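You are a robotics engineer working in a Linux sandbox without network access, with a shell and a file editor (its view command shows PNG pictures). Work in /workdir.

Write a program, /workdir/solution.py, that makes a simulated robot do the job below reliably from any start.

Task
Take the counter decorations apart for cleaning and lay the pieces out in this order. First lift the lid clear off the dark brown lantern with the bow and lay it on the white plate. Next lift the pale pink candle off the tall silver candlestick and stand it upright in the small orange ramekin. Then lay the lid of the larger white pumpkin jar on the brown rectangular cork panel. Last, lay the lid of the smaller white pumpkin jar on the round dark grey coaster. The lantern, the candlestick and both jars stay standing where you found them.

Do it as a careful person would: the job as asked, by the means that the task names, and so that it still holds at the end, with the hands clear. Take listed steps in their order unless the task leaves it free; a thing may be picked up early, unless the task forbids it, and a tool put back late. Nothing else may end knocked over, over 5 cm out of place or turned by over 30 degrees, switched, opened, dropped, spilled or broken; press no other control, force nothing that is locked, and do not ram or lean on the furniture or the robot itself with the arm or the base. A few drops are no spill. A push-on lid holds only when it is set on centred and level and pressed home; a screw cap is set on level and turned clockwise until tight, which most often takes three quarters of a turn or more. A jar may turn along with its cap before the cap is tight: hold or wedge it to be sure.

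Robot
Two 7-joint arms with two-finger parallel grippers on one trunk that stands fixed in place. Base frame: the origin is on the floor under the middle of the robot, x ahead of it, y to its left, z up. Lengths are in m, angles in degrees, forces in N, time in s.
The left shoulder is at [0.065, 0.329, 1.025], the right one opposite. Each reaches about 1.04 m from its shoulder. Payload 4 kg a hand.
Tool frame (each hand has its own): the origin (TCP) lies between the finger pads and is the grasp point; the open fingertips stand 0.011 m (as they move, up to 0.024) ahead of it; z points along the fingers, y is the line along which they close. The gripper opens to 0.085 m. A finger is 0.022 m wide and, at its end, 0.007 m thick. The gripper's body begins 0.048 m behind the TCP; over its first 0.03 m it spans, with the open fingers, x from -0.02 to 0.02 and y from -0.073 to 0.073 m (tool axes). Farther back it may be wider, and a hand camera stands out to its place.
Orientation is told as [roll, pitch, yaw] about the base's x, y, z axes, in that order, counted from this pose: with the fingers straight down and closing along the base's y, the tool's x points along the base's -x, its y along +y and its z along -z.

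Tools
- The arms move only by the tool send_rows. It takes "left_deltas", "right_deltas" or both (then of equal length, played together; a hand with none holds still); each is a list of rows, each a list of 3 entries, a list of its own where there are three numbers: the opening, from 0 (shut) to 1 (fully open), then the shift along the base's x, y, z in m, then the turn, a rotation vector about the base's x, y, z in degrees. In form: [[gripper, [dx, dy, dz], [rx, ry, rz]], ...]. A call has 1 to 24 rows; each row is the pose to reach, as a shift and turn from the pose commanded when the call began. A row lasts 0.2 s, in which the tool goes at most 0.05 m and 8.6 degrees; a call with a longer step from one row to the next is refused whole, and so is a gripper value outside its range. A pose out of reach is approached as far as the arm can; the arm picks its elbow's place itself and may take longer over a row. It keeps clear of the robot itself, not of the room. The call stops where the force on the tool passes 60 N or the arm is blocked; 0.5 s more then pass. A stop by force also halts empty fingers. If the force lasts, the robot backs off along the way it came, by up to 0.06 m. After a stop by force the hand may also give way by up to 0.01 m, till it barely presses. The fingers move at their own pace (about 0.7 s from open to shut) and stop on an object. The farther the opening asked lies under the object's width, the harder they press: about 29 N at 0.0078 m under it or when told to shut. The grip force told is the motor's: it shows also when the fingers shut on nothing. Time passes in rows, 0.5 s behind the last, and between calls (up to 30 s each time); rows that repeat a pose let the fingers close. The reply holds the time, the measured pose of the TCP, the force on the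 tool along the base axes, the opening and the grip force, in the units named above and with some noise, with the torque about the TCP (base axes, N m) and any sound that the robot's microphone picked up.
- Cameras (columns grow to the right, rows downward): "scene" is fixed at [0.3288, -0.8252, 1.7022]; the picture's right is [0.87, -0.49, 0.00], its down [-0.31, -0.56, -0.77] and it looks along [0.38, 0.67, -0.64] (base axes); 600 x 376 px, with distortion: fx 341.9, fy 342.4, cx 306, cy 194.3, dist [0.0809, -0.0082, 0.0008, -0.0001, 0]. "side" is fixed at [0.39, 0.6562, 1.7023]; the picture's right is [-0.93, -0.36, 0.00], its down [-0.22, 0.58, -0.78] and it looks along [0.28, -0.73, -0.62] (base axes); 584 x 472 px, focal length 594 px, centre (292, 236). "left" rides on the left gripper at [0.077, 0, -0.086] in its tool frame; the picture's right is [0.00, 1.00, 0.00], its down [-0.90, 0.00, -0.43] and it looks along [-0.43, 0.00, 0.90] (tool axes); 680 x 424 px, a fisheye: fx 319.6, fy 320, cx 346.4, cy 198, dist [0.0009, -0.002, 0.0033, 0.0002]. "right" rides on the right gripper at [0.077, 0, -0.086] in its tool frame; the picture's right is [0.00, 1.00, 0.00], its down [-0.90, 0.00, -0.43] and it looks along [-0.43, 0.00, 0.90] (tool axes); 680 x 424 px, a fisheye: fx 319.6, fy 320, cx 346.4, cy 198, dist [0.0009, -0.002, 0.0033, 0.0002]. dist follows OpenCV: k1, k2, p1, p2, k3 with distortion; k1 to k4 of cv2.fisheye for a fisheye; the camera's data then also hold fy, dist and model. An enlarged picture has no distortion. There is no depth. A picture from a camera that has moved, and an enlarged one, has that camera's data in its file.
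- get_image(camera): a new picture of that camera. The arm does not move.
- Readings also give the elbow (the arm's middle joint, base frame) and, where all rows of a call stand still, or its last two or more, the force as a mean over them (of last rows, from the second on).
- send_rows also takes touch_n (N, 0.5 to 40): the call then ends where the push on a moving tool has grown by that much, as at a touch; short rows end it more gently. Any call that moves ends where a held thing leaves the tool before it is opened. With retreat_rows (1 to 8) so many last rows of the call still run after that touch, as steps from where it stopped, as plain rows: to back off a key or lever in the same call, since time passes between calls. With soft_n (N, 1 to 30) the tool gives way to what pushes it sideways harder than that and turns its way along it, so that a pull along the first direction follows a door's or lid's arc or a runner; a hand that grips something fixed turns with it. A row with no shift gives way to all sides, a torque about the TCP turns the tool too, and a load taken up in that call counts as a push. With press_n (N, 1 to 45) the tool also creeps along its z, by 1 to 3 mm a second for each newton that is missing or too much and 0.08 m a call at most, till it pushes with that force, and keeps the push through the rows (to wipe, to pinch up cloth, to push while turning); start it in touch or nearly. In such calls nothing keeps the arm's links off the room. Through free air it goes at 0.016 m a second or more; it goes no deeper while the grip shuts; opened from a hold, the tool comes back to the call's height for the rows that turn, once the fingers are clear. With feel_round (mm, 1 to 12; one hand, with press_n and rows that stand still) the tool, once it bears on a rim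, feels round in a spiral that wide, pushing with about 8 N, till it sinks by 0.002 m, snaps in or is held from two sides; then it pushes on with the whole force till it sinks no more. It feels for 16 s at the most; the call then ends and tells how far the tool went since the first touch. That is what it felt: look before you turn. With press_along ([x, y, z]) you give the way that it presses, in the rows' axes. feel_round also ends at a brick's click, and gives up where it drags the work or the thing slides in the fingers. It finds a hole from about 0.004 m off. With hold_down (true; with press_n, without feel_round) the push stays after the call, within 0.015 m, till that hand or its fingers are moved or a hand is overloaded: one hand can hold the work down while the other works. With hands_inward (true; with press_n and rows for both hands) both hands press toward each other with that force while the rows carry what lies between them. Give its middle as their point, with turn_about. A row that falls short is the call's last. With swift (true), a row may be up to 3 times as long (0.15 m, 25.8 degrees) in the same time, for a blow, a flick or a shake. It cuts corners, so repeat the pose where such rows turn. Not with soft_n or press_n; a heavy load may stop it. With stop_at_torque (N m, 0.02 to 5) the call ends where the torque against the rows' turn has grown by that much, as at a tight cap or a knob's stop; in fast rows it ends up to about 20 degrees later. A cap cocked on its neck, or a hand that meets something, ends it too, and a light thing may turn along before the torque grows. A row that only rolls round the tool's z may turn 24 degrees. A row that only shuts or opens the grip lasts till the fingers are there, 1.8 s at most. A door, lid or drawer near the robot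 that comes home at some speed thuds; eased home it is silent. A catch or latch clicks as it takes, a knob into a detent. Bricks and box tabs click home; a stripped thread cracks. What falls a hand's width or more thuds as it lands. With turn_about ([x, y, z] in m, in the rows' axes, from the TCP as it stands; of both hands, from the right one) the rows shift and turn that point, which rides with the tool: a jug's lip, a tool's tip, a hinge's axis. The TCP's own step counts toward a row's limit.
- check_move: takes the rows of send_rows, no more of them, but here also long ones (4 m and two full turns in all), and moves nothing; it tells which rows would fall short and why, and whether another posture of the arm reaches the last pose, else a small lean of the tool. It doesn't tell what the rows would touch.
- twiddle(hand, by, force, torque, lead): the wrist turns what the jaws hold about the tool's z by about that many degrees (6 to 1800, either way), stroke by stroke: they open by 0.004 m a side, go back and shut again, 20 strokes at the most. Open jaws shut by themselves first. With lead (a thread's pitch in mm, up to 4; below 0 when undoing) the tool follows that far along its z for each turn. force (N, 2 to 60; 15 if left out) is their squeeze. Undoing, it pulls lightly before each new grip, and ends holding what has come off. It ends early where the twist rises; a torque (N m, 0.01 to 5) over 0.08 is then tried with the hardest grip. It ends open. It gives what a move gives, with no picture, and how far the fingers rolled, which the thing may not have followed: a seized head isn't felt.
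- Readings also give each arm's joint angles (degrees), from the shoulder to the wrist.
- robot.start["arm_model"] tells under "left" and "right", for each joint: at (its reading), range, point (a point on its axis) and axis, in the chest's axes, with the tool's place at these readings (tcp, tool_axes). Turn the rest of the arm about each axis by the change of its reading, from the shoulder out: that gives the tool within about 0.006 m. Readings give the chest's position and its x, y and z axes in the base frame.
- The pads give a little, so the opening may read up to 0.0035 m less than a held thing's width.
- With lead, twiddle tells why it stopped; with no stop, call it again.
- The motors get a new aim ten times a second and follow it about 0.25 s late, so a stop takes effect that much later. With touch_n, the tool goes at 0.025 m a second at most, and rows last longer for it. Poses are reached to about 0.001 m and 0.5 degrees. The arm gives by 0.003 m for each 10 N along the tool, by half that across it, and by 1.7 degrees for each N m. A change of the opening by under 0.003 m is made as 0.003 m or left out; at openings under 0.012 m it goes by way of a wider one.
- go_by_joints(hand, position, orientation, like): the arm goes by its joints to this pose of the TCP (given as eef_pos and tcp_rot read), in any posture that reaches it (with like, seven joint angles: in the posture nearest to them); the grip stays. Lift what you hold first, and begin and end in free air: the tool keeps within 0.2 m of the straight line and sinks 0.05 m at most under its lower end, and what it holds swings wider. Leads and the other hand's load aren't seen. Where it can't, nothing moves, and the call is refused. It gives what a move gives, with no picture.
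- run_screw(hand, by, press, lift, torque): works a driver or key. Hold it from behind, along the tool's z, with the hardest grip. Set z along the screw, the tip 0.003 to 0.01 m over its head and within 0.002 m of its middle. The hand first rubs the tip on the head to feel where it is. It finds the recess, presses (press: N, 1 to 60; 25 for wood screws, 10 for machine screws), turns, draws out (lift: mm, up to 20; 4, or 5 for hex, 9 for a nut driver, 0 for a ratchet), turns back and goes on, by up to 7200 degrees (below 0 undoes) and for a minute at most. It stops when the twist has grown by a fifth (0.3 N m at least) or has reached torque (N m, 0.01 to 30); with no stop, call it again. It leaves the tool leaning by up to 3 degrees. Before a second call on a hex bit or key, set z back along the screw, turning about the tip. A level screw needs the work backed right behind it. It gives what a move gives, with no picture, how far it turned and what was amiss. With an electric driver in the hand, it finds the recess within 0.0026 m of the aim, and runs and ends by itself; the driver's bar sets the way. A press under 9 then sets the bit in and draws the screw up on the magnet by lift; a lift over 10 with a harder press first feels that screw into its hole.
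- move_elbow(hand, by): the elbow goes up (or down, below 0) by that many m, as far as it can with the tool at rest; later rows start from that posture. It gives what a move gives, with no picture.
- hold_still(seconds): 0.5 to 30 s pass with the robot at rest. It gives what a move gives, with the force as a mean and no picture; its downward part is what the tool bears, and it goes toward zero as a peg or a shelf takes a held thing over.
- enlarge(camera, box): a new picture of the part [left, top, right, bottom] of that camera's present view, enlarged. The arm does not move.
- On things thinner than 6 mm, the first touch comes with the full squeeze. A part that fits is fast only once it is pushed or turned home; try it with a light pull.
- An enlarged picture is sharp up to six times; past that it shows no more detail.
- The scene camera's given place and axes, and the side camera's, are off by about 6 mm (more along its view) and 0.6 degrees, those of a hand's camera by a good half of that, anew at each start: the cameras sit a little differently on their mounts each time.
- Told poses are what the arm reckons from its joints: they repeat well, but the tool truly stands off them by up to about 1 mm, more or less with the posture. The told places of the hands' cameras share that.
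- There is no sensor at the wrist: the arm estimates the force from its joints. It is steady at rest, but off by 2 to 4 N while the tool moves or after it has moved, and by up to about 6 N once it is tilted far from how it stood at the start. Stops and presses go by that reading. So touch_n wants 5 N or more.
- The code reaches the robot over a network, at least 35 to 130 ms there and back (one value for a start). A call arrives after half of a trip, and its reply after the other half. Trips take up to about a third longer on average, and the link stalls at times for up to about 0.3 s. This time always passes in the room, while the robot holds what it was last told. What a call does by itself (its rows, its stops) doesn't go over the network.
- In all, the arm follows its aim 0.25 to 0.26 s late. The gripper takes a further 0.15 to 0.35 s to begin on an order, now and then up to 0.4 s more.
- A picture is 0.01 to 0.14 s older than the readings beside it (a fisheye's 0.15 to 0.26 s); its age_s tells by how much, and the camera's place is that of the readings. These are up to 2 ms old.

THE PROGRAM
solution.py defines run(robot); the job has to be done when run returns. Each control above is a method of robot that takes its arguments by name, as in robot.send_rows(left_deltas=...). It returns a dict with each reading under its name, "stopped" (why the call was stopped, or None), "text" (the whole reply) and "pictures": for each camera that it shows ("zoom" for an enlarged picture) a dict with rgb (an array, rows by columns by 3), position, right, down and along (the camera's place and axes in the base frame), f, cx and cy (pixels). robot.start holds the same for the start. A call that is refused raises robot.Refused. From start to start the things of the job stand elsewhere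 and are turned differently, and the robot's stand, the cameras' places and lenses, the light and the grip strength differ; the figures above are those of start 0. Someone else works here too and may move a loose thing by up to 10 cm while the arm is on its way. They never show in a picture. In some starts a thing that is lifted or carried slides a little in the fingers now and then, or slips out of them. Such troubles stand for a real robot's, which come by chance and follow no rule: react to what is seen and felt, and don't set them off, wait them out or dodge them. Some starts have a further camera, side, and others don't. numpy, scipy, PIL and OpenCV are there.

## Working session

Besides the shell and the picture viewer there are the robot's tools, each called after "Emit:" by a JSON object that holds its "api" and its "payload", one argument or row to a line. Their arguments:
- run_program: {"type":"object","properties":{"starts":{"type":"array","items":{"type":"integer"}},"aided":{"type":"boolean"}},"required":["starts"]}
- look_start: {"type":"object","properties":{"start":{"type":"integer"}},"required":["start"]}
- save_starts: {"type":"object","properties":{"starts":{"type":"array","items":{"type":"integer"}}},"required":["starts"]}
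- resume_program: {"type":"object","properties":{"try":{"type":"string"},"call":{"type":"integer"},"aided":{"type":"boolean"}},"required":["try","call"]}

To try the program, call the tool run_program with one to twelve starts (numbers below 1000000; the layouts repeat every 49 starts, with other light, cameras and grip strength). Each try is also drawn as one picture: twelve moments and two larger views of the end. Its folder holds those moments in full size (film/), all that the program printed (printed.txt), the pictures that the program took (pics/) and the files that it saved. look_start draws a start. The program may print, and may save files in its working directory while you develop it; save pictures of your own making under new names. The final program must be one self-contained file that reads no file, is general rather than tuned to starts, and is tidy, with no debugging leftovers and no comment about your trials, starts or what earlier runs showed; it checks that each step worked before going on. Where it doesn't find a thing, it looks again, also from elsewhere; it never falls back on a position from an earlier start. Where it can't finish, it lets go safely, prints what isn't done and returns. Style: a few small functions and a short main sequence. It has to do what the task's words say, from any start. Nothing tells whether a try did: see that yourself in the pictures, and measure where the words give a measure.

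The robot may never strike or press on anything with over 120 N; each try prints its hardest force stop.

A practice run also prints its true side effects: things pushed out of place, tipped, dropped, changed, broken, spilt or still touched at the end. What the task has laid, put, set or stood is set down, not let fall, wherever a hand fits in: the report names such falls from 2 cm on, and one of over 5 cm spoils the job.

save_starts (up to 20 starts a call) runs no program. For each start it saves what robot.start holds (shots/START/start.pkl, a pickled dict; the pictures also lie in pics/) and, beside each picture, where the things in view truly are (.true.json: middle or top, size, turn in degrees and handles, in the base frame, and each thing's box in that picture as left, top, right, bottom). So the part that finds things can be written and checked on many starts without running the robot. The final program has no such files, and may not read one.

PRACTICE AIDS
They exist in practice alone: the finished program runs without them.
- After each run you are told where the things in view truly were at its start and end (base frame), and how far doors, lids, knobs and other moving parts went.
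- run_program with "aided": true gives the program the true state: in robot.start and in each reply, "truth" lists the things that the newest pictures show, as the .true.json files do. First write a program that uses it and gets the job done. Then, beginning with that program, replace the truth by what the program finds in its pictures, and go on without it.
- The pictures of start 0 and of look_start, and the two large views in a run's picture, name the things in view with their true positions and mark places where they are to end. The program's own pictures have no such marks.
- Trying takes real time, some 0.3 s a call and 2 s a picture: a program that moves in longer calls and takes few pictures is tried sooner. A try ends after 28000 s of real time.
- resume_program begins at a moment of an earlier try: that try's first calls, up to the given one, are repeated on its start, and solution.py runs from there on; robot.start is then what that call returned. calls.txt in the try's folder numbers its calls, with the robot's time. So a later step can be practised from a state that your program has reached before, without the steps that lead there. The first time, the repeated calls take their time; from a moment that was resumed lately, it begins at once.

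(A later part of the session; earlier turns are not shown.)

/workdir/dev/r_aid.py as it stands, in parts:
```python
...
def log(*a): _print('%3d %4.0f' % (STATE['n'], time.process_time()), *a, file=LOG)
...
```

```bash
cd /workdir/runs/023_start0; cat log.txt | cut -c1-220
```

```text
 24    4 find cork panel [1, 2, 3, 4, 5, 6] reach (0.35, 0.85) ok q 0.91 err [-0.4  1.9  0. ]
 24    5 find plate [1, 2, 3, 4, 5, 6] reach (0.35, 0.85) ok q 0.97 err [0.4 1.1 0. ]
 24    6 find coaster [1, 2, 3, 4, 5, 6] reach (0.35, 0.85) ok q 1.11 err [0.2 0.7 0. ]
 24    8 find cork panel [1, 2, 3, 4, 5, 6] reach 0.11 ok q 0.93 err [-0.1  2.5  0. ]
 24    8 find plate [1, 2, 3, 4, 5, 6] reach 0.11 ok q 1.01 err [0.2 2.4 0. ]
 24    8 find coaster [1, 2, 3, 4, 5, 6] reach 0.11 ok q 1.14 err [0.5 1.7 0. ]
 24   11 find large jar [1, 2, 3, 4, 5, 6] reach (0.35, 0.85) ok q 0.59 err [  0.93   -0.181   0.915 -16.93 ]
 24   14 find small jar [1, 2, 3, 4, 5, 6] reach (0.35, 0.85) ok q 0.60 err [  0.899  -0.394   0.915 -16.519]
 24   18 find basket [1, 2, 3, 4, 5, 6] reach (0.35, 0.85) ok q 0.46 err [ 0.681 -0.689  0.915  2.153]
 24   19 find lantern [1, 2, 3, 4, 5, 6] reach (0.35, 0.85) ok q 0.33 err [0.7 2.7 0. ]
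 24   20 find green vase [1, 2, 3, 4, 5, 6] reach (0.35, 0.85) ok q 0.69 err [1.018 0.183 0.915 0.   ]
 24   21 find yellow vase [1, 2, 3, 4, 5, 6] reach (0.35, 0.85) ok q 0.49 err [ 0.981 -0.577  0.915  0.   ]
 24   22 find storage jar [1, 2, 3, 4, 5, 6] reach (0.35, 0.85) ok q 0.38 err [0.86  0.357 0.915 0.   ]
 24   22 find candlestick [1, 2, 3, 4, 5, 6] reach (0.35, 0.85) ok q 0.58 err [-0.5  2.   0. ]
 24   23 find ramekin [1, 2, 3, 4, 5, 6] reach (0.35, 0.85) ok q 0.44 err [-1.3  2.8  0. ]
 24   24 find lantern lid [1, 2, 3, 4, 5, 6] reach 0.015 ok q 0.25 err [-1.6  3.2  0. ]
 24   24 find candle [1, 2, 3, 4, 5, 6] reach 0.015 ok q 0.53 err [-0.9  1.9  0. ]
 24   24 find large lid [1, 2, 3, 4, 5, 6] reach 0.015 ok q 0.33 err [0.5 3.1 0. ]
 24   24 find small lid [1, 2, 3, 4, 5, 6] reach 0.015 ok q 0.23 err [3.  1.7 0. ]
 25   25 choose left lantern lid [-1.352 26.604] gap 0.026
 25   25 travel left [ 0.668  0.153  1.263 -1.352 26.604] gap 0.047
 28   26 confirm lantern lid 7 ok q 0.56 err [-0.2  0.2  0. ]
 31   26   HOLD lantern lid [-0.0167  0.      0.0355] tilt 0.0 w 0.0429 tcp [ 0.6861  0.1501  1.2332 -1.1448 26.6001]
 31   26 choose left plate [-6.683 -0.014 -0.    -0.     4.503] gap 0.020
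 31   27 travel left [ 0.639 -0.066  1.158 -6.683 26.59 ] gap 0.013
 32   27 choose right None [72.965 35.     0.349] gap 0.061
 32   28 travel right [ 0.582 -0.291  1.055 72.965 69.   ] gap 0.061
 35   28 find plate [8] reach 0.11 ok q 0.98 err [-1.7  1.6  0. ]
 38   28 find plate [9] reach 0.11 NO q 0.44 err [-1.1  0.4  0. ]
 40   28   stopped stopped in row 13 (left hand): the force on the tool changed by as much as was a
 40   28 touch True dz 2.5 w 0.0429
 46   28 find lantern lid [10, 11] reach 0.04 ok q 0.70 err [ 0.1  2.1 -2. ]
 46   28 travel right [ 0.3  -0.33  1.3   0.   60.  ] gap 0.061
 48   30 travel left [ 0.3   0.33  1.3   0.   60.  ] gap 0.052
 51   30 choose right candle [28.561 78.268] gap 0.048
 51   31 travel right [ 0.594  0.281  1.32  28.561 78.268] gap 0.057
 54   31 confirm candle 12 ok q 0.46 err [-0.6  0.1  0. ]
 57   31   HOLD candle [-0.0157  0.0001  0.0023] tilt 0.0 w 0.0255 tcp [ 0.6708  0.3215  1.3218 29.0896 78.3005]
 57   31 choose right ramekin [57.211 -1.533  0.001  0.    16.425] gap 0.012
 57   32 travel right [ 0.864  0.162  1.175 57.211 76.735] gap 0.043
 58   33 choose left None [-52.689  55.182   0.5  ] gap 0.033
 58   33 travel left [  0.716   0.406   1.245 -52.689  48.818] gap 0.026
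 61   33 find ramekin [13] reach 0.11 ok q 0.31 err [0.6 0.5 0. ]
 64   33 find ramekin [14] reach 0.11 ok q 0.25 err [1.  1.4 0. ]
 66   33   stopped stopped in row 13 (right hand): the force on the tool changed by as much as was 
 66   33 touch True dz 1.8 w 0.0252
 72   33 find candle [15, 16] reach 0.04 ok q 0.50 err [0.5 2.1 0. ]
 72   34 travel left [ 0.3   0.33  1.3   0.   60.  ] gap 0.026
 74   35 travel right [ 0.3  -0.33  1.3   0.   60.  ] gap 0.044
 78   36 choose right large lid [ 4.922 69.09 ] gap 0.038
 78   36 travel right [ 0.84  -0.185  1.21   4.922 69.09 ] gap 0.038
 81   36 confirm large lid 17 ok q 0.41 err [-1.1  0.5  0. ]
 83   36   MOVED send_rows large lid [  0.93   -0.18    1.1   -90.      0.      1.131] -> [  0.93   -0.176   1.099 -90.      1.      1.132] L [ 0.2999  0.3302  1.3     0.1    60.    ] R [ 0.922  -0.1791  1.1598  5.2619 6
 84   36   HOLD large lid [-0.0562  0.0068  0.0326] tilt 0.0 w 0.0 tcp [ 0.9222 -0.1804  1.1951  4.9206 68.9107]
 84   36   SOUND ['stopped in row 8 (right hand): the held thing left the tool; the commanded pose is now the measured one']
 84   36   stopped stopped in row 8 (right hand): the held thing left the tool; the commanded pose 
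 84   36 PRINT Trouble: the right arm fell short: stopped in row 8 (right hand): the held thing left the tool; the commanded pose is now the measured one.
 84   37 travel left [ 0.3   0.33  1.3   0.   60.  ] gap 0.173
 87   37 travel right [ 0.3  -0.33  1.3   0.   60.  ] gap 0.035
111   39 find cork panel [18, 19, 20, 21, 22, 23] reach 0.11 ok q 0.93 err [-0.   2.3  0. ]
111   39 find plate [18, 19, 20, 21, 22, 23] reach 0.11 NO q 0.23 err [-18.8  -3.8   0. ]
111   39 find plate [18, 19, 20, 21, 22, 23] reach (0.35, 0.85) NO q 0.28 err [ -44.6 -367.6    0. ]
111   39 find coaster [18, 19, 20, 21, 22, 23] reach 0.11 ok q 1.14 err [0.4 1.7 0. ]
111   40 find large jar [18, 19, 20, 21, 22, 23] reach 0.11 ok q 0.59 err [0.1 1.8 0. ]
111   41 find small jar [18, 19, 20, 21, 22, 23] reach 0.11 ok q 0.61 err [-0.5  0.5  0. ]
111   43 find basket [18, 19, 20, 21, 22, 23] reach 0.11 ok q 0.45 err [ 0.681 -0.69   0.915  2.268]
111   44 find lantern [18, 19, 20, 21, 22, 23] reach 0.11 ok q 0.32 err [-0.1  2.6  0. ]
111   44 find green vase [18, 19, 20, 21, 22, 23] reach 0.11 ok q 0.66 err [1.018 0.183 0.915 0.   ]
111   44 find yellow vase [18, 19, 20, 21, 22, 23] reach 0.11 ok q 0.50 err [ 0.981 -0.578  0.915  0.   ]
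111   44 find storage jar [18, 19, 20, 21, 22, 23] reach 0.11 ok q 0.42 err [0.86  0.357 0.915 0.   ]
111   44 find candlestick [18, 19, 20, 21, 22, 23] reach 0.11 ok q 0.62 err [-0.7  1.6  0. ]
111   45 find ramekin [18, 19, 20, 21, 22, 23] reach 0.11 ok q 0.41 err [-1.6  3.   0. ]
111   45 find large lid [18, 19, 20, 21, 22, 23] reach 0.015 ok q 0.36 err [0.1 2.4 0. ]
111   45 find small lid [18, 19, 20, 21, 22, 23] reach 0.015 ok q 0.23 err [2.8 1.9 0. ]
112   46 choose right large lid [ 5.966 69.121] gap 0.037
112   46 travel right [ 0.843 -0.194  1.21   5.966 69.121] gap 0.037
115   47 confirm large lid 24 ok q 0.43 err [-1.3  0.1  0. ]
117   47   MOVED send_rows large lid [  0.933  -0.187   1.1   -91.      0.      1.131] -> [  0.933  -0.186   1.094 -91.      6.      1.134] L [ 0.2995  0.3302  1.3002 -0.0457 59.8008] R [ 0.9241 -0.188   1.1618  6.243  6
118   47   HOLD large lid [-0.023   0.0003  0.018 ] tilt 7.0 w 0.0216 tcp [ 0.9265 -0.1875  1.1929  5.6201 68.9003]
118   47 choose right cork panel [-22.372  -0.013  -0.      0.      0.   ] gap 0.022
118   48 travel right [  0.653  -0.279   1.155 -22.372  69.108] gap 0.035
119   49 choose left None [-66.205  35.      0.316] gap 0.041
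119   50 travel left [  0.577  -0.093   1.039 -66.205  69.   ] gap 0.041
122   50 find cork panel [25] reach 0.11 ok q 0.99 err [0.7 1.7 0. ]
125   51 find cork panel [26] reach 0.11 ok q 0.51 err [0.9 1.5 0. ]
127   51   stopped stopped in row 9 (right hand): the force on the tool changed by as much as was a
127   51 touch True dz 4.8 w 0.0213
128   51   HOLD large lid [-0.0307 -0.001   0.0204] tilt 0.0 w 0.0405 tcp [  0.6541  -0.2797   0.9969 -22.3544  69.2016]
133   51 find large lid [27, 28] reach 0.04 ok q 0.35 err [-0.3  1.9  0. ]
133   52 travel left [ 0.3   0.33  1.3   0.   60.  ] gap 0.042
135   54 travel right [ 0.3  -0.33  1.3   0.   60.  ] gap 0.087
138   54 choose right small lid [-5.39  68.454] gap 0.041
138   56 travel right [ 0.813 -0.385  1.191 -5.39  68.454] gap 0.062
141   56 confirm small lid 29 ok q 0.43 err [-0.3  0.6  0. ]
143   56   MOVED send_rows small lid [  0.9    -0.395   1.08  -90.      0.      1.111] -> [  0.901  -0.392   1.079 -89.      2.      1.112] L [ 0.2999  0.3298  1.2998  0.0135 59.9   ] R [ 0.8936 -0.3931  1.1396 -5.3947 6
144   56   HOLD small lid [-0.024  -0.0002  0.0168] tilt 7.0 w 0.0216 tcp [ 0.8932 -0.3944  1.1755 -5.4228 68.4041]
144   57 choose right coaster [18.403 -0.002 -0.     0.     4.15 ] gap 0.014
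144   58 travel right [ 0.568 -0.484  1.136 18.403 68.452] gap 0.029
145   58 choose left None [-82.416  35.      0.328] gap 0.044
145   60 travel left [  0.555  -0.266   1.037 -82.416  69.   ] gap 0.044
149   60 find coaster [30] reach 0.11 ok q 1.07 err [1.5 1.2 0. ]
152   60 find coaster [31] reach 0.11 NO q 0.22 err [1.5 1.5 0. ]
154   60   stopped stopped in row 9 (right hand): the force on the tool changed by as much as was a
154   60 touch True dz 5.3 w 0.0216
155   60   HOLD small lid [-0.0288 -0.0019  0.0196] tilt 0.0 w 0.0405 tcp [ 0.5783 -0.4823  0.9869 18.4724 68.6005]
160   61 find small lid [32, 33] reach 0.04 ok q 0.26 err [-0.6  0.3  0. ]
160   62 travel left [ 0.3   0.33  1.3   0.   60.  ] gap 0.044
162   63 travel right [ 0.3  -0.33  1.3   0.   60.  ] gap 0.059
```

View /workdir/runs/023_start0/film.png

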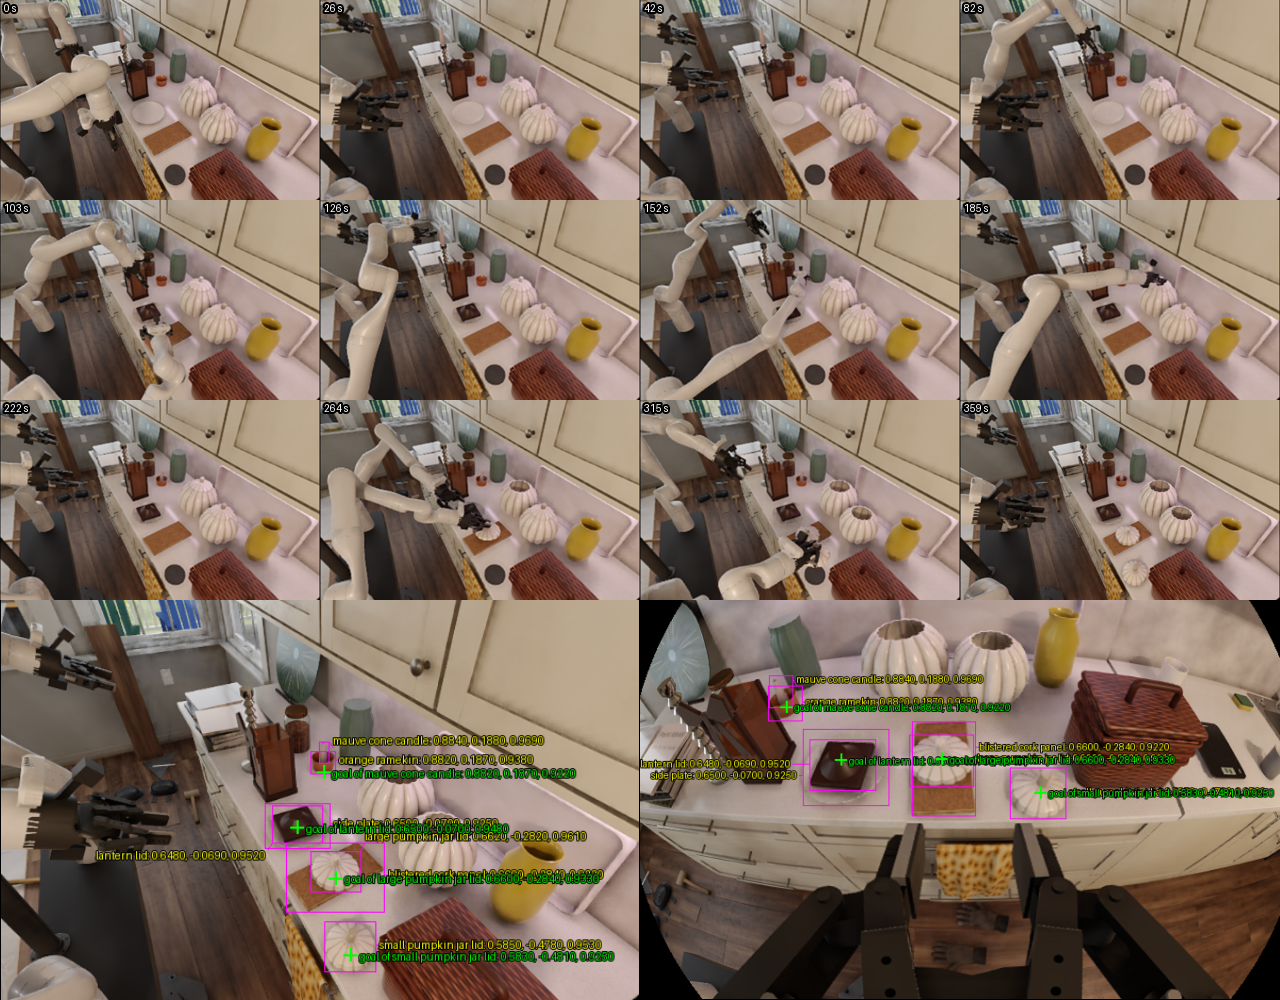

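```bash
cd /workdir/dev; cat fake_all.txt
```

```text
== start 1 29s [0.012, 0.013, 0.015, 0.02, 0.021]
== start 2 21s [0.01, 0.013, 0.015, 0.02, 0.023]
== start 3 27s [0.012, 0.013, 0.015, 0.02, 0.023]
== start 4 26s [0.012, 0.013, 0.015, 0.02, 0.023]
== start 5 27s [0.012, 0.013, 0.015, 0.02, 0.023]
== start 6 26s [0.012, 0.013, 0.015, 0.02, 0.023]
== start 7 21s [0.01, 0.013, 0.015, 0.02, 0.023]
== start 8 23s [0.009, 0.013, 0.015, 0.02, 0.023]
== start 9 22s [0.009, 0.013, 0.015, 0.02, 0.023]
== start 10 25s [0.012, 0.013, 0.015, 0.02, 0.023]
== start 11 22s [0.011, 0.013, 0.015, 0.02, 0.023]
== start 12 25s [0.01, 0.013, 0.015, 0.02, 0.023]
== start 13 24s [0.009, 0.013, 0.015, 0.02, 0.023]
== start 14 22s [0.012, 0.013, 0.015, 0.02, 0.023]
== start 15 24s [0.012, 0.013, 0.015, 0.02, 0.023]
== start 16 30s [0.012, 0.013, 0.015, 0.02, 0.023]
== start 17 25s [0.011, 0.013, 0.015, 0.02, 0.023]
== start 18 24s [0.012, 0.013, 0.015, 0.02, 0.023]
== start 19 27s [0.012, 0.013, 0.015, 0.02, 0.022]
== start 20 27s [0.012, 0.013, 0.015, 0.02, 0.023]
== start 21 26s [0.01, 0.011, 0.013, 0.02, 0.023]
== start 22 25s [0.009, 0.013, 0.015, 0.02, 0.023]
== start 23 29s [0.011, 0.013, 0.015, 0.02, 0.023]
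== start 24 27s [0.011, 0.013, 0.015, 0.02, 0.023]
== start 25 26s [0.012, 0.013, 0.015, 0.02, 0.023]
== start 26 27s [0.006, 0.012, 0.013, 0.02, 0.023]
== start 27 25s [0.011, 0.013, 0.015, 0.02, 0.023]
== start 28 25s [0.012, 0.013, 0.015, 0.02, 0.023]
== start 29 23s [0.012, 0.013, 0.015, 0.02, 0.023]
== start 30 23s [0.012, 0.013, 0.015, 0.02, 0.023]
== start 31 23s [0.009, 0.013, 0.015, 0.015, 0.015]
== start 32 26s [0.011, 0.013, 0.015, 0.02, 0.023]
== start 33 25s [0.011, 0.011, 0.013, 0.02, 0.023]
== start 34 23s [0.012, 0.013, 0.015, 0.02, 0.023]
== start 35 27s [0.011, 0.013, 0.015, 0.02, 0.023]
```

Emit:
{"api": "run_program", "payload": {
  "starts": [53,55,59,62,1,4,7,8],
  "aided": true
}}

```text
start 53: the program ran to its end; ended at 288 s after 167 calls; force stops 0; side effects: lantern lid was dropped, not set down; lantern lid was let fall 7 cm into its place; picture: runs/024_start53/film.png
truly, at the start (base frame, m): lantern lid middle [0.62, 0.15, 1.154], turned -90.0 degrees; side plate middle [0.554, -0.067, 0.925], turned 4.0 degrees; mauve cone candle middle [0.62, 0.32, 1.265], turned -90.0 degrees; orange ramekin middle [0.789, 0.068, 0.938], turned -156.0 degrees; large pumpkin jar lid middle [0.88, -0.18, 1.131], turned -90.0 degrees; blistered cork panel middle [0.62, -0.26, 0.922], turned 0.0 degrees; small pumpkin jar lid middle [0.85, -0.395, 1.111], turned -90.0 degrees; slate coaster middle [0.595, -0.401, 0.918], turned -45.0 degrees; silver candlestick middle [0.62, 0.32, 1.065], turned -90.0 degrees; brown candle lantern middle [0.612, 0.15, 1.057], turned -90.0 degrees; home catalogue middle [0.618, 0.593, 0.991], turned -96.0 degrees; home catalogue middle [0.619, 0.574, 0.952], turned -86.0 degrees; home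 catalogue middle [0.63, 0.583, 0.979], turned -90.0 degrees; home catalogue middle [0.632, 0.576, 0.967], turned -89.0 degrees; home catalogue middle [0.624, 0.581, 0.937], turned -86.0 degrees; home catalogue middle [0.62, 0.586, 0.923], turned -95.0 degrees
truly, at the end (base frame, m): lantern lid middle [0.554, -0.067, 0.952], turned -91.0 degrees; side plate middle [0.554, -0.067, 0.925], turned 4.0 degrees; mauve cone candle middle [0.62, 0.32, 1.265], turned -90.0 degrees; orange ramekin middle [0.789, 0.068, 0.938], turned -156.0 degrees; large pumpkin jar lid middle [0.88, -0.18, 1.131], turned -90.0 degrees; blistered cork panel middle [0.62, -0.26, 0.922], turned 0.0 degrees; small pumpkin jar lid middle [0.85, -0.395, 1.111], turned -90.0 degrees; slate coaster middle [0.595, -0.401, 0.918], turned -45.0 degrees; silver candlestick middle [0.62, 0.32, 1.065], turned -90.0 degrees
truly, parts that move: sewing basket lid turns from 0 (shut) to 100 (open) degrees: -0 at the start, -0 to -0 on the way, -0 at the end; baking cabinet top drawer slides from 0 (shut) to 420 (open) mm: 0 at the start, 0 to 0 on the way, 0 at the end
Trouble: the left arm fell short: stopped in row 7 (left hand): the held thing left the tool; the commanded pose is now the measured one.
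Trouble: the lantern lid is not to be seen.
Trouble: the lantern lid is not to be seen.
Trouble: the lantern lid is not to be seen.
Trouble: the lantern lid is not to be seen.
Trouble: the lantern lid is not to be seen.
Not done: the lantern lid is not on the plate.
Not done: the candle is not on the ramekin.
Not done: the large lid is not on the cork panel.
Not done: the small lid is not on the coaster.

start 55: the program ran to its end; ended at 335 s after 163 calls; force stops 0; side effects: none; picture: runs/024_start55/film.png
truly, at the start (base frame, m): lantern lid middle [0.62, 0.2, 1.154], turned -90.0 degrees; side plate middle [0.556, 0.01, 0.925], turned -1.0 degrees; mauve cone candle middle [0.62, 0.37, 1.265], turned -90.0 degrees; orange ramekin middle [0.954, 0.066, 0.938], turned 34.0 degrees; large pumpkin jar lid middle [0.88, -0.13, 1.131], turned -90.0 degrees; blistered cork panel middle [0.587, -0.182, 0.922], turned 2.0 degrees; small pumpkin jar lid middle [0.85, -0.345, 1.111], turned -90.0 degrees; slate coaster middle [0.66, -0.373, 0.918], turned 141.0 degrees; silver candlestick middle [0.62, 0.37, 1.065], turned -90.0 degrees; brown candle lantern middle [0.612, 0.2, 1.057], turned -90.0 degrees; sewing basket lid middle [0.629, -0.64, 1.094], turned to -0.0 degrees (shut 0.0, open 100.0); home catalogue middle [0.618, 0.643, 0.991], turned -96.0 degrees; home catalogue middle [0.619, 0.624, 0.952], turned -86.0 degrees; home catalogue middle [0.63, 0.633, 0.979], turned -90.0 degrees; home catalogue middle [0.632, 0.626, 0.967], turned -89.0 degrees; wicker sewing basket middle [0.63, -0.64, 0.997], turned -90.0 degrees
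truly, at the end (base frame, m): lantern lid middle [0.555, 0.013, 0.952], turned -80.0 degrees; side plate middle [0.556, 0.01, 0.925], turned -1.0 degrees; mauve cone candle middle [0.958, 0.063, 0.969], turned -129.0 degrees; orange ramekin middle [0.954, 0.066, 0.938], turned 34.0 degrees; large pumpkin jar lid middle [0.589, -0.185, 0.961], turned -104.0 degrees; blistered cork panel middle [0.587, -0.182, 0.922], turned 2.0 degrees; small pumpkin jar lid middle [0.658, -0.372, 0.953], turned -72.0 degrees; slate coaster middle [0.66, -0.373, 0.918], turned 141.0 degrees; silver candlestick middle [0.62, 0.37, 1.065], turned -90.0 degrees
truly, parts that move: sewing basket lid turns from 0 (shut) to 100 (open) degrees: -0 at the start, -0 to -0 on the way, -0 at the end; baking cabinet top drawer slides from 0 (shut) to 420 (open) mm: 0 at the start, 0 to 0 on the way, 0 at the end; china cupboard right door turns from 0 (shut) to 100 (open) degrees: 0 at the start, 0 to 0 on the way, 0 at the end
Trouble: the left arm fell short: stopped in row 9 (left hand): the held thing left the tool; the commanded pose is now the measured one.

start 59: the program ran to its end; ended at 295 s after 129 calls; force stops 0; side effects: none; picture: runs/024_start59/film.png
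truly, at the start (base frame, m): lantern lid middle [0.62, 0.2, 1.154], turned -90.0 degrees; side plate middle [0.555, -0.046, 0.925], turned 92.0 degrees; mauve cone candle middle [0.62, 0.37, 1.265], turned -90.0 degrees; orange ramekin middle [0.836, 0.167, 0.938], turned -97.0 degrees; large pumpkin jar lid middle [0.88, -0.13, 1.131], turned -90.0 degrees; blistered cork panel middle [0.579, -0.24, 0.922], turned 178.0 degrees; small pumpkin jar lid middle [0.85, -0.345, 1.111], turned -90.0 degrees; slate coaster middle [0.675, -0.388, 0.918], turned -48.0 degrees; silver candlestick middle [0.62, 0.37, 1.065], turned -90.0 degrees; brown candle lantern middle [0.612, 0.2, 1.057], turned -90.0 degrees; sewing basket lid middle [0.629, -0.64, 1.094], turned to -0.0 degrees (shut 0.0, open 100.0); home catalogue middle [0.618, 0.643, 0.991], turned -96.0 degrees; home catalogue middle [0.619, 0.624, 0.952], turned -86.0 degrees; home catalogue middle [0.63, 0.633, 0.979], turned -90.0 degrees; home catalogue middle [0.632, 0.626, 0.967], turned -89.0 degrees; wicker sewing basket middle [0.63, -0.64, 0.997], turned -90.0 degrees
truly, at the end (base frame, m): lantern lid middle [0.554, -0.046, 0.952], turned -91.0 degrees; side plate middle [0.555, -0.046, 0.925], turned 92.0 degrees; mauve cone candle middle [0.835, 0.166, 0.969], turned -77.0 degrees; orange ramekin middle [0.836, 0.167, 0.938], turned -97.0 degrees; large pumpkin jar lid middle [0.579, -0.24, 0.961], turned -116.0 degrees; blistered cork panel middle [0.579, -0.24, 0.922], turned 178.0 degrees; small pumpkin jar lid middle [0.676, -0.386, 0.953], turned -76.0 degrees; slate coaster middle [0.675, -0.388, 0.918], turned -48.0 degrees; silver candlestick middle [0.62, 0.37, 1.065], turned -90.0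 degrees
truly, parts that move: sewing basket lid turns from 0 (shut) to 100 (open) degrees: -0 at the start, -0 to -0 on the way, -0 at the end; baking cabinet top drawer slides from 0 (shut) to 420 (open) mm: 0 at the start, 0 to 0 on the way, 0 at the end; china cupboard right door turns from 0 (shut) to 100 (open) degrees: 0 at the start, 0 to 0 on the way, 0 at the end

start 62: the program ran to its end; ended at 439 s after 241 calls; force stops 0; side effects: pumpkin jar lid was dropped, not set down; picture: runs/024_start62/film.png
truly, at the start (base frame, m): lantern lid middle [0.67, 0.2, 1.154], turned -90.0 degrees; side plate middle [0.605, -0.011, 0.925], turned -175.0 degrees; mauve cone candle middle [0.67, 0.37, 1.265], turned -90.0 degrees; orange ramekin middle [0.824, 0.219, 0.938], turned 22.0 degrees; large pumpkin jar lid middle [0.93, -0.13, 1.131], turned -90.0 degrees; blistered cork panel middle [0.67, -0.21, 0.922], turned 0.0 degrees; small pumpkin jar lid middle [0.9, -0.345, 1.111], turned -90.0 degrees; slate coaster middle [0.709, -0.357, 0.918], turned 96.0 degrees; silver candlestick middle [0.67, 0.37, 1.065], turned -90.0 degrees; brown candle lantern middle [0.662, 0.2, 1.057], turned -90.0 degrees; sewing basket lid middle [0.679, -0.64, 1.094], turned to -0.0 degrees (shut 0.0, open 100.0); home catalogue middle [0.668, 0.643, 0.991], turned -96.0 degrees; home catalogue middle [0.669, 0.624, 0.952], turned -86.0 degrees
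truly, at the end (base frame, m): lantern lid middle [0.605, -0.011, 0.952], turned -90.0 degrees; side plate middle [0.605, -0.011, 0.925], turned -174.0 degrees; mauve cone candle middle [0.831, 0.214, 0.969], turned -56.0 degrees; orange ramekin middle [0.824, 0.219, 0.938], turned 22.0 degrees; large pumpkin jar lid middle [0.671, -0.209, 0.961], turned -107.0 degrees; blistered cork panel middle [0.67, -0.21, 0.922], turned 0.0 degrees; small pumpkin jar lid middle [0.764, -0.376, 0.952], turned -18.0 degrees; slate coaster middle [0.709, -0.356, 0.918], turned 95.0 degrees
truly, parts that move: sewing basket lid turns from 0 (shut) to 100 (open) degrees: -0 at the start, -0 to -0 on the way, -0 at the end; baking cabinet top drawer slides from 0 (shut) to 420 (open) mm: 0 at the start, 0 to 0 on the way, 0 at the end
Trouble: the right arm fell short: stopped in row 5 (right hand): the held thing left the tool; the commanded pose is now the measured one.
Trouble: the small lid is not to be seen.
Trouble: the small lid is not to be seen.
Trouble: the small lid is not to be seen.
Trouble: the small lid is not to be seen.
Trouble: the small lid is not to be seen.
Not done: the small lid is not on the coaster.

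start 1: the program ran to its end; ended at 168 s after 80 calls; force stops 0; side effects: stick candle is still touched; picture: runs/024_start1/film.png
truly, at the start (base frame, m): lantern lid middle [0.62, 0.15, 1.154], turned -90.0 degrees; side plate middle [0.6, -0.07, 0.925], turned -90.0 degrees; mauve cone candle middle [0.62, 0.32, 1.265], turned -90.0 degrees; orange ramekin middle [0.976, 0.044, 0.938], turned -114.0 degrees; large pumpkin jar lid middle [0.88, -0.18, 1.131], turned -90.0 degrees; blistered cork panel middle [0.62, -0.26, 0.922], turned 0.0 degrees; small pumpkin jar lid middle [0.85, -0.395, 1.111], turned -90.0 degrees; slate coaster middle [0.658, -0.431, 0.918], turned 166.0 degrees; silver candlestick middle [0.62, 0.32, 1.065], turned -90.0 degrees; brown candle lantern middle [0.612, 0.15, 1.057], turned -90.0 degrees; home catalogue middle [0.618, 0.593, 0.991], turned -96.0 degrees; home catalogue middle [0.619, 0.574, 0.952], turned -86.0 degrees; home catalogue middle [0.63, 0.583, 0.979], turned -90.0 degrees; home catalogue middle [0.632, 0.576, 0.967], turned -89.0 degrees; home catalogue middle [0.624, 0.581, 0.937], turned -86.0 degrees; home catalogue middle [0.62, 0.586, 0.923], turned -95.0 degrees
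truly, at the end (base frame, m): lantern lid middle [0.601, -0.068, 0.952], turned -94.0 degrees; side plate middle [0.6, -0.07, 0.925], turned -90.0 degrees; mauve cone candle middle [0.622, 0.323, 1.265], turned -91.0 degrees; orange ramekin middle [0.976, 0.044, 0.938], turned -114.0 degrees; large pumpkin jar lid middle [0.88, -0.18, 1.131], turned -90.0 degrees; blistered cork panel middle [0.62, -0.26, 0.922], turned 0.0 degrees; small pumpkin jar lid middle [0.85, -0.395, 1.111], turned -90.0 degrees; slate coaster middle [0.658, -0.431, 0.918], turned 166.0 degrees; silver candlestick middle [0.62, 0.32, 1.065], turned -90.0 degrees; brown candle lantern middle [0.612, 0.15, 1.057], turned -90.0 degrees; potpourri jar middle [0.81, 0.355, 1.0], turned -90.0 degrees; home catalogue middle [0.618, 0.593, 0.991], turned -96.0 degrees; home catalogue middle [0.63, 0.583, 0.979], turned -90.0 degrees; home catalogue middle [0.632, 0.576, 0.967], turned -89.0 degrees; home catalogue middle [0.619, 0.574, 0.952], turned -86.0 degrees
truly, parts that move: sewing basket lid turns from 0 (shut) to 100 (open) degrees: -0 at the start, -0 to -0 on the way, -0 at the end; baking cabinet top drawer slides from 0 (shut) to 420 (open) mm: 0 at the start, 0 to 0 on the way, 0 at the end; china cupboard right door turns from 0 (shut) to 100 (open) degrees: 0 at the start, 0 to 0 on the way, 0 at the end
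Trouble: the candle does not sit well in the fingers.
Trouble: the right arm fell short: out of reach.
Trouble: the right arm fell short: stopped in row 2 (right hand): the arm was blocked; the commanded pose is now the measured one.
Trouble: the right arm fell short: out of reach.
Trouble: the right arm fell short: out of reach.
Trouble: the right arm fell short: out of reach.
Not done: the candle is not on the ramekin.
Not done: the large lid is not on the cork panel.
Not done: the small lid is not on the coaster.

start 4: the program ran to its end; ended at 295 s after 128 calls; force stops 0; side effects: none; picture: runs/024_start4/film.png
truly, at the start (base frame, m): lantern lid middle [0.62, 0.15, 1.154], turned -90.0 degrees; side plate middle [0.554, -0.067, 0.925], turned 4.0 degrees; mauve cone candle middle [0.62, 0.32, 1.265], turned -90.0 degrees; orange ramekin middle [0.789, 0.068, 0.938], turned -156.0 degrees; large pumpkin jar lid middle [0.88, -0.18, 1.131], turned -90.0 degrees; blistered cork panel middle [0.62, -0.26, 0.922], turned 0.0 degrees; small pumpkin jar lid middle [0.85, -0.395, 1.111], turned -90.0 degrees; slate coaster middle [0.595, -0.401, 0.918], turned -45.0 degrees; silver candlestick middle [0.62, 0.32, 1.065], turned -90.0 degrees; brown candle lantern middle [0.612, 0.15, 1.057], turned -90.0 degrees; home catalogue middle [0.618, 0.593, 0.991], turned -96.0 degrees; home catalogue middle [0.619, 0.574, 0.952], turned -86.0 degrees; home catalogue middle [0.63, 0.583, 0.979], turned -90.0 degrees; home catalogue middle [0.632, 0.576, 0.967], turned -89.0 degrees; home catalogue middle [0.624, 0.581, 0.937], turned -86.0 degrees; home catalogue middle [0.62, 0.586, 0.923], turned -95.0 degrees
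truly, at the end (base frame, m): lantern lid middle [0.553, -0.067, 0.952], turned -91.0 degrees; side plate middle [0.554, -0.067, 0.925], turned 4.0 degrees; mauve cone candle middle [0.789, 0.068, 0.969], turned -69.0 degrees; orange ramekin middle [0.789, 0.068, 0.938], turned -156.0 degrees; large pumpkin jar lid middle [0.623, -0.26, 0.961], turned -109.0 degrees; blistered cork panel middle [0.62, -0.26, 0.922], turned 0.0 degrees; small pumpkin jar lid middle [0.595, -0.4, 0.953], turned -53.0 degrees; slate coaster middle [0.595, -0.4, 0.918], turned -45.0 degrees; silver candlestick middle [0.62, 0.32, 1.065], turned -90.0 degrees
truly, parts that move: sewing basket lid turns from 0 (shut) to 100 (open) degrees: -0 at the start, -0 to -0 on the way, -0 at the end; baking cabinet top drawer slides from 0 (shut) to 420 (open) mm: 0 at the start, 0 to 0 on the way, 0 at the end; china cupboard right door turns from 0 (shut) to 100 (open) degrees: 0 at the start, 0 to 0 on the way, 0 at the end

start 7: the program ran to its end; ended at 279 s after 129 calls; force stops 0; side effects: none; picture: runs/024_start7/film.png
truly, at the start (base frame, m): lantern lid middle [0.67, 0.25, 1.154], turned -90.0 degrees; side plate middle [0.65, 0.03, 0.925], turned -90.0 degrees; mauve cone candle middle [0.67, 0.42, 1.265], turned -90.0 degrees; orange ramekin middle [0.817, 0.183, 0.938], turned 2.0 degrees; large pumpkin jar lid middle [0.93, -0.08, 1.131], turned -90.0 degrees; blistered cork panel middle [0.67, -0.16, 0.922], turned 0.0 degrees; small pumpkin jar lid middle [0.9, -0.295, 1.111], turned -90.0 degrees; slate coaster middle [0.637, -0.384, 0.918], turned -109.0 degrees; brown candle lantern middle [0.662, 0.25, 1.057], turned -90.0 degrees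; silver candlestick middle [0.67, 0.42, 1.065], turned -90.0 degrees; sewing basket lid middle [0.679, -0.59, 1.094], turned to -0.0 degrees (shut 0.0, open 100.0); wicker sewing basket middle [0.68, -0.59, 0.997], turned -90.0 degrees
truly, at the end (base frame, m): lantern lid middle [0.65, 0.03, 0.952], turned -89.0 degrees; side plate middle [0.65, 0.03, 0.925], turned -90.0 degrees; mauve cone candle middle [0.817, 0.183, 0.969], turned -63.0 degrees; orange ramekin middle [0.817, 0.183, 0.938], turned 2.0 degrees; large pumpkin jar lid middle [0.673, -0.158, 0.961], turned -100.0 degrees; blistered cork panel middle [0.67, -0.16, 0.922], turned 0.0 degrees; small pumpkin jar lid middle [0.642, -0.381, 0.953], turned -124.0 degrees; slate coaster middle [0.637, -0.384, 0.918], turned -109.0 degrees
truly, parts that move: sewing basket lid turns from 0 (shut) to 100 (open) degrees: -0 at the start, -0 to -0 on the way, -0 at the end; baking cabinet top drawer slides from 0 (shut) to 420 (open) mm: 0 at the start, 0 to 0 on the way, 0 at the end

start 8: the program ran to its end; ended at 281 s after 130 calls; force stops 0; side effects: none; picture: runs/024_start8/film.png
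truly, at the start (base frame, m): lantern lid middle [0.67, 0.25, 1.154], turned -90.0 degrees; side plate middle [0.65, 0.03, 0.925], turned -90.0 degrees; mauve cone candle middle [0.67, 0.42, 1.265], turned -90.0 degrees; orange ramekin middle [0.955, 0.12, 0.938], turned -48.0 degrees; large pumpkin jar lid middle [0.93, -0.08, 1.131], turned -90.0 degrees; blistered cork panel middle [0.67, -0.16, 0.922], turned 0.0 degrees; small pumpkin jar lid middle [0.9, -0.295, 1.111], turned -90.0 degrees; slate coaster middle [0.611, -0.349, 0.918], turned 28.0 degrees; brown candle lantern middle [0.662, 0.25, 1.057], turned -90.0 degrees; silver candlestick middle [0.67, 0.42, 1.065], turned -90.0 degrees; sewing basket lid middle [0.679, -0.59, 1.094], turned to -0.0 degrees (shut 0.0, open 100.0); wicker sewing basket middle [0.68, -0.59, 0.997], turned -90.0 degrees
truly, at the end (base frame, m): lantern lid middle [0.648, 0.029, 0.952], turned -89.0 degrees; side plate middle [0.65, 0.03, 0.925], turned -90.0 degrees; mauve cone candle middle [0.951, 0.123, 0.969], turned -125.0 degrees; orange ramekin middle [0.955, 0.12, 0.938], turned -48.0 degrees; large pumpkin jar lid middle [0.672, -0.16, 0.961], turned -102.0 degrees; blistered cork panel middle [0.67, -0.16, 0.922], turned 0.0 degrees; small pumpkin jar lid middle [0.612, -0.347, 0.953], turned -122.0 degrees; slate coaster middle [0.611, -0.348, 0.918], turned 28.0 degrees
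truly, parts that move: sewing basket lid turns from 0 (shut) to 100 (open) degrees: -0 at the start, -0 to -0 on the way, -0 at the end; baking cabinet top drawer slides from 0 (shut) to 420 (open) mm: 0 at the start, 0 to 0 on the way, 0 at the end
```

```bash
cd /workdir/runs; cat > /workdir/dev/lg.sh <<'E'
#!/bin/bash
# condensed log: drop survey finds
grep -v -E 'find .*\[[0-9]+, [0-9]+, [0-9]+, [0-9]+, [0-9]+, [0-9]+\]' /workdir/runs/$1/log.txt | sed -E 's/ +/ /g' | cut -c1-${2:-200}
E
chmod +x /workdir/dev/lg.sh; echo 53; ../dev/lg.sh 024_start53 | head -22; echo 55;  ../dev/lg.sh 024_start55 | head -14; echo 62; ../dev/lg.sh 024_start62 | sed -n '/small lid/,$p' | head -20; echo 1; ../dev/lg.sh 024_start1 260| sed -n '/candle/,$p' | head -24
```

```text
53
 25 28 choose left lantern lid [-0.716 24. ] gap 0.029
 25 28 travel left [ 0.619 0.152 1.263 -0.716 24. ] gap 0.048
 28 28 confirm lantern lid 7 ok q 0.47 err [0.4 0.4 0. ]
 31 28 HOLD lantern lid [-0.0167 0.0005 0.0348] tilt 0.0 w 0.043 tcp [ 0.6371 0.1504 1.2326 -0.7593 24.0001]
 31 29 choose left plate [ 0.482 -0.001 0. -0. 0. ] gap 0.020
 31 30 travel left [ 0.555 -0.066 1.159 0.482 23.999] gap 0.012
 32 30 HOLD lantern lid [-0.0174 -0.0002 0.0399] tilt 2.0 w 0.0399 tcp [ 0.5547 -0.066 1.1585 0.278 24.0005]
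 32 30 choose right None [74.221 35. 0.349] gap 0.090
 32 30 travel right [ 0.49 -0.29 1.054 74.221 69. ] gap 0.090
 35 30 find plate [8] reach 0.11 ok q 0.86 err [-0.8 0.1 0. ]
 36 30 HOLD lantern lid [-0.0325 -0.0004 0.0751] tilt 0.0 w 0.0091 tcp [ 0.5529 -0.0669 1.0338 0.336 24.201 ]
 36 30 SOUND ['stopped in row 7 (left hand): the held thing left the tool; the commanded pose is now the measured one']
 36 30 stopped stopped in row 7 (left hand): the held thing left the tool; the commanded pose i
 36 30 PRINT Trouble: the left arm fell short: stopped in row 7 (left hand): the held thing left the tool; the commanded pose is now the measured one.
 36 30 travel right [ 0.3 -0.33 1.3 0. 60. ] gap 0.090
 39 31 travel left [ 0.3 0.33 1.3 0. 60. ] gap 0.045
 63 40 PRINT Trouble: the lantern lid is not to be seen.
 63 40 travel right [ 0.3 -0.33 1.3 0. 60. ] gap 0.173
 65 40 travel left [ 0.3 0.33 1.3 0. 60. ] gap 0.171
 89 49 PRINT Trouble: the lantern lid is not to be seen.
 89 49 travel right [ 0.3 -0.33 1.3 0. 60. ] gap 0.173
 91 49 travel left [ 0.3 0.33 1.3 0. 60. ] gap 0.172
55
 25 28 choose left lantern lid [-0.986 24. ] gap 0.030
 25 29 travel left [ 0.62 0.203 1.263 -0.986 24. ] gap 0.048
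 28 29 confirm lantern lid 7 ok q 0.52 err [ 0.7 -0.1 0. ]
 31 29 HOLD lantern lid [-0.0356 -0.0009 0.0706] tilt 0.0 w 0.0052 tcp [ 0.6376 0.1992 1.233 -0.6408 24.1001]
 31 29 SOUND ['stopped in row 9 (left hand): the held thing left the tool; the commanded pose is now the measured one']
 31 29 stopped stopped in row 9 (left hand): the held thing left the tool; the commanded pose i
 31 29 PRINT Trouble: the left arm fell short: stopped in row 9 (left hand): the held thing left the tool; the commanded pose is now the measured one.
 31 29 travel right [ 0.3 -0.33 1.3 0. 60. ] gap 0.171
 34 30 travel left [ 0.3 0.33 1.3 0. 60. ] gap 0.050
 59 39 choose left lantern lid [-0.391 25.325] gap 0.039
 59 40 travel left [ 0.636 0.202 1.263 -0.391 25.325] gap 0.050
 62 40 confirm lantern lid 14 ok q 0.54 err [ 1.3 -0.6 0. ]
 65 40 HOLD lantern lid [-0.0183 -0.0014 0.0347] tilt 1.0 w 0.0424 tcp [ 0.6518 0.1997 1.2332 -0.2424 25.1001]
 65 40 choose left plate [ 7.787 -0.006 -0. 0. 0.347] gap 0.020
62
103 45 choose right small lid [-3.248 66.94 ] gap 0.041
103 46 travel right [ 0.815 -0.34 1.193 -3.248 66.94 ] gap 0.061
106 47 confirm small lid 22 ok q 0.41 err [-0.1 1.6 0. ]
108 47 MOVED send_rows small lid [ 0.9 -0.345 1.08 -90. 0. 1.111] -> [ 0.9 -0.342 1.08 -90. 1. 1.112] L [ 0.3 0.3301 1.3 0.0134 60. ] R [ 0.8941 -0.3431 1.1397 -3.2703 67.3173]
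109 47 HOLD small lid [-0.0239 0.001 0.0166] tilt 7.0 w 0.022 tcp [ 0.8942 -0.3442 1.1765 -3.3158 66.9192]
109 47 choose right coaster [11.676 -0.001 -0. 0. 7.9 ] gap 0.014
109 48 travel right [ 0.687 -0.36 1.135 11.676 66.939] gap 0.044
110 48 HOLD small lid [-0.2436 -0.0162 0.057 ] tilt 6.0 w 0.0 tcp [ 0.8021 -0.3909 1.1993 2. 68.2 ]
110 48 SOUND ['heard: thud', 'stopped in row 5 (right hand): the held thing left the tool; the commanded pose is now the measured one']
110 48 stopped stopped in row 5 (right hand): the held thing left the tool; the commanded pose 
110 48 PRINT Trouble: the right arm fell short: stopped in row 5 (right hand): the held thing left the tool; the commanded pose is now the measured one.
110 48 travel left [ 0.3 0.33 1.3 0. 60. ] gap 0.173
113 50 travel right [ 0.3 -0.33 1.3 0. 60. ] gap 0.068
137 58 PRINT Trouble: the small lid is not to be seen.
137 58 travel left [ 0.3 0.33 1.3 0. 60. ] gap 0.172
139 58 travel right [ 0.3 -0.33 1.3 0. 60. ] gap 0.172
163 67 PRINT Trouble: the small lid is not to be seen.
163 67 travel left [ 0.3 0.33 1.3 0. 60. ] gap 0.172
165 67 travel right [ 0.3 -0.33 1.3 0. 60. ] gap 0.172
189 75 PRINT Trouble: the small lid is not to be seen.
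1
 51 33 choose right candle [31.985 76. ] gap 0.046
 51 34 travel right [ 0.548 0.276 1.324 31.985 76. ] gap 0.056
 54 34 confirm candle 12 ok q 0.51 err [0.5 0.1 0. ]
 57 34 HOLD candle [-0.0503 -0.0014 0.0104] tilt 2.0 w 0.0192 tcp [ 0.6224 0.3218 1.3223 32.0971 76.2 ]
 57 34 PRINT Trouble: the candle does not sit well in the fingers.
 57 34 travel left [ 0.3 0.33 1.3 0. 60. ] gap 0.066
 60 35 travel right [ 0.623 0.322 1.322 31.985 76. ] gap 0.048
 62 35 PRINT Trouble: the right arm fell short: out of reach.
 62 35 travel left [ 0.3 0.33 1.3 0. 60. ] gap 0.061
 65 35 travel right [ 0.623 0.322 1.322 31.985 76. ] gap 0.042
 67 35 stopped stopped in row 2 (right hand): the arm was blocked; the commanded pose is now th
 67 35 PRINT Trouble: the right arm fell short: stopped in row 2 (right hand): the arm was blocked; the commanded pose is now the measured one.
 67 35 travel left [ 0.3 0.33 1.3 0. 60. ] gap 0.063
 70 36 travel right [ 0.623 0.322 1.322 31.985 76. ] gap 0.041
 72 36 PRINT Trouble: the right arm fell short: out of reach.
 72 36 travel left [ 0.3 0.33 1.3 0. 60. ] gap 0.061
 75 36 travel right [ 0.623 0.322 1.322 31.985 76. ] gap 0.041
 76 36 PRINT Trouble: the right arm fell short: out of reach.
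 76 36 travel left [ 0.3 0.33 1.3 0. 60. ] gap 0.064
 79 37 travel right [ 0.623 0.322 1.322 31.985 76. ] gap 0.040
 80 37 PRINT Trouble: the right arm fell short: out of reach.
 80 37 PRINT Not done: the candle is not on the ramekin.
 80 37 PRINT Not done: the large lid is not on the cork panel.
 80 37 PRINT Not done: the small lid is not on the coaster.
```

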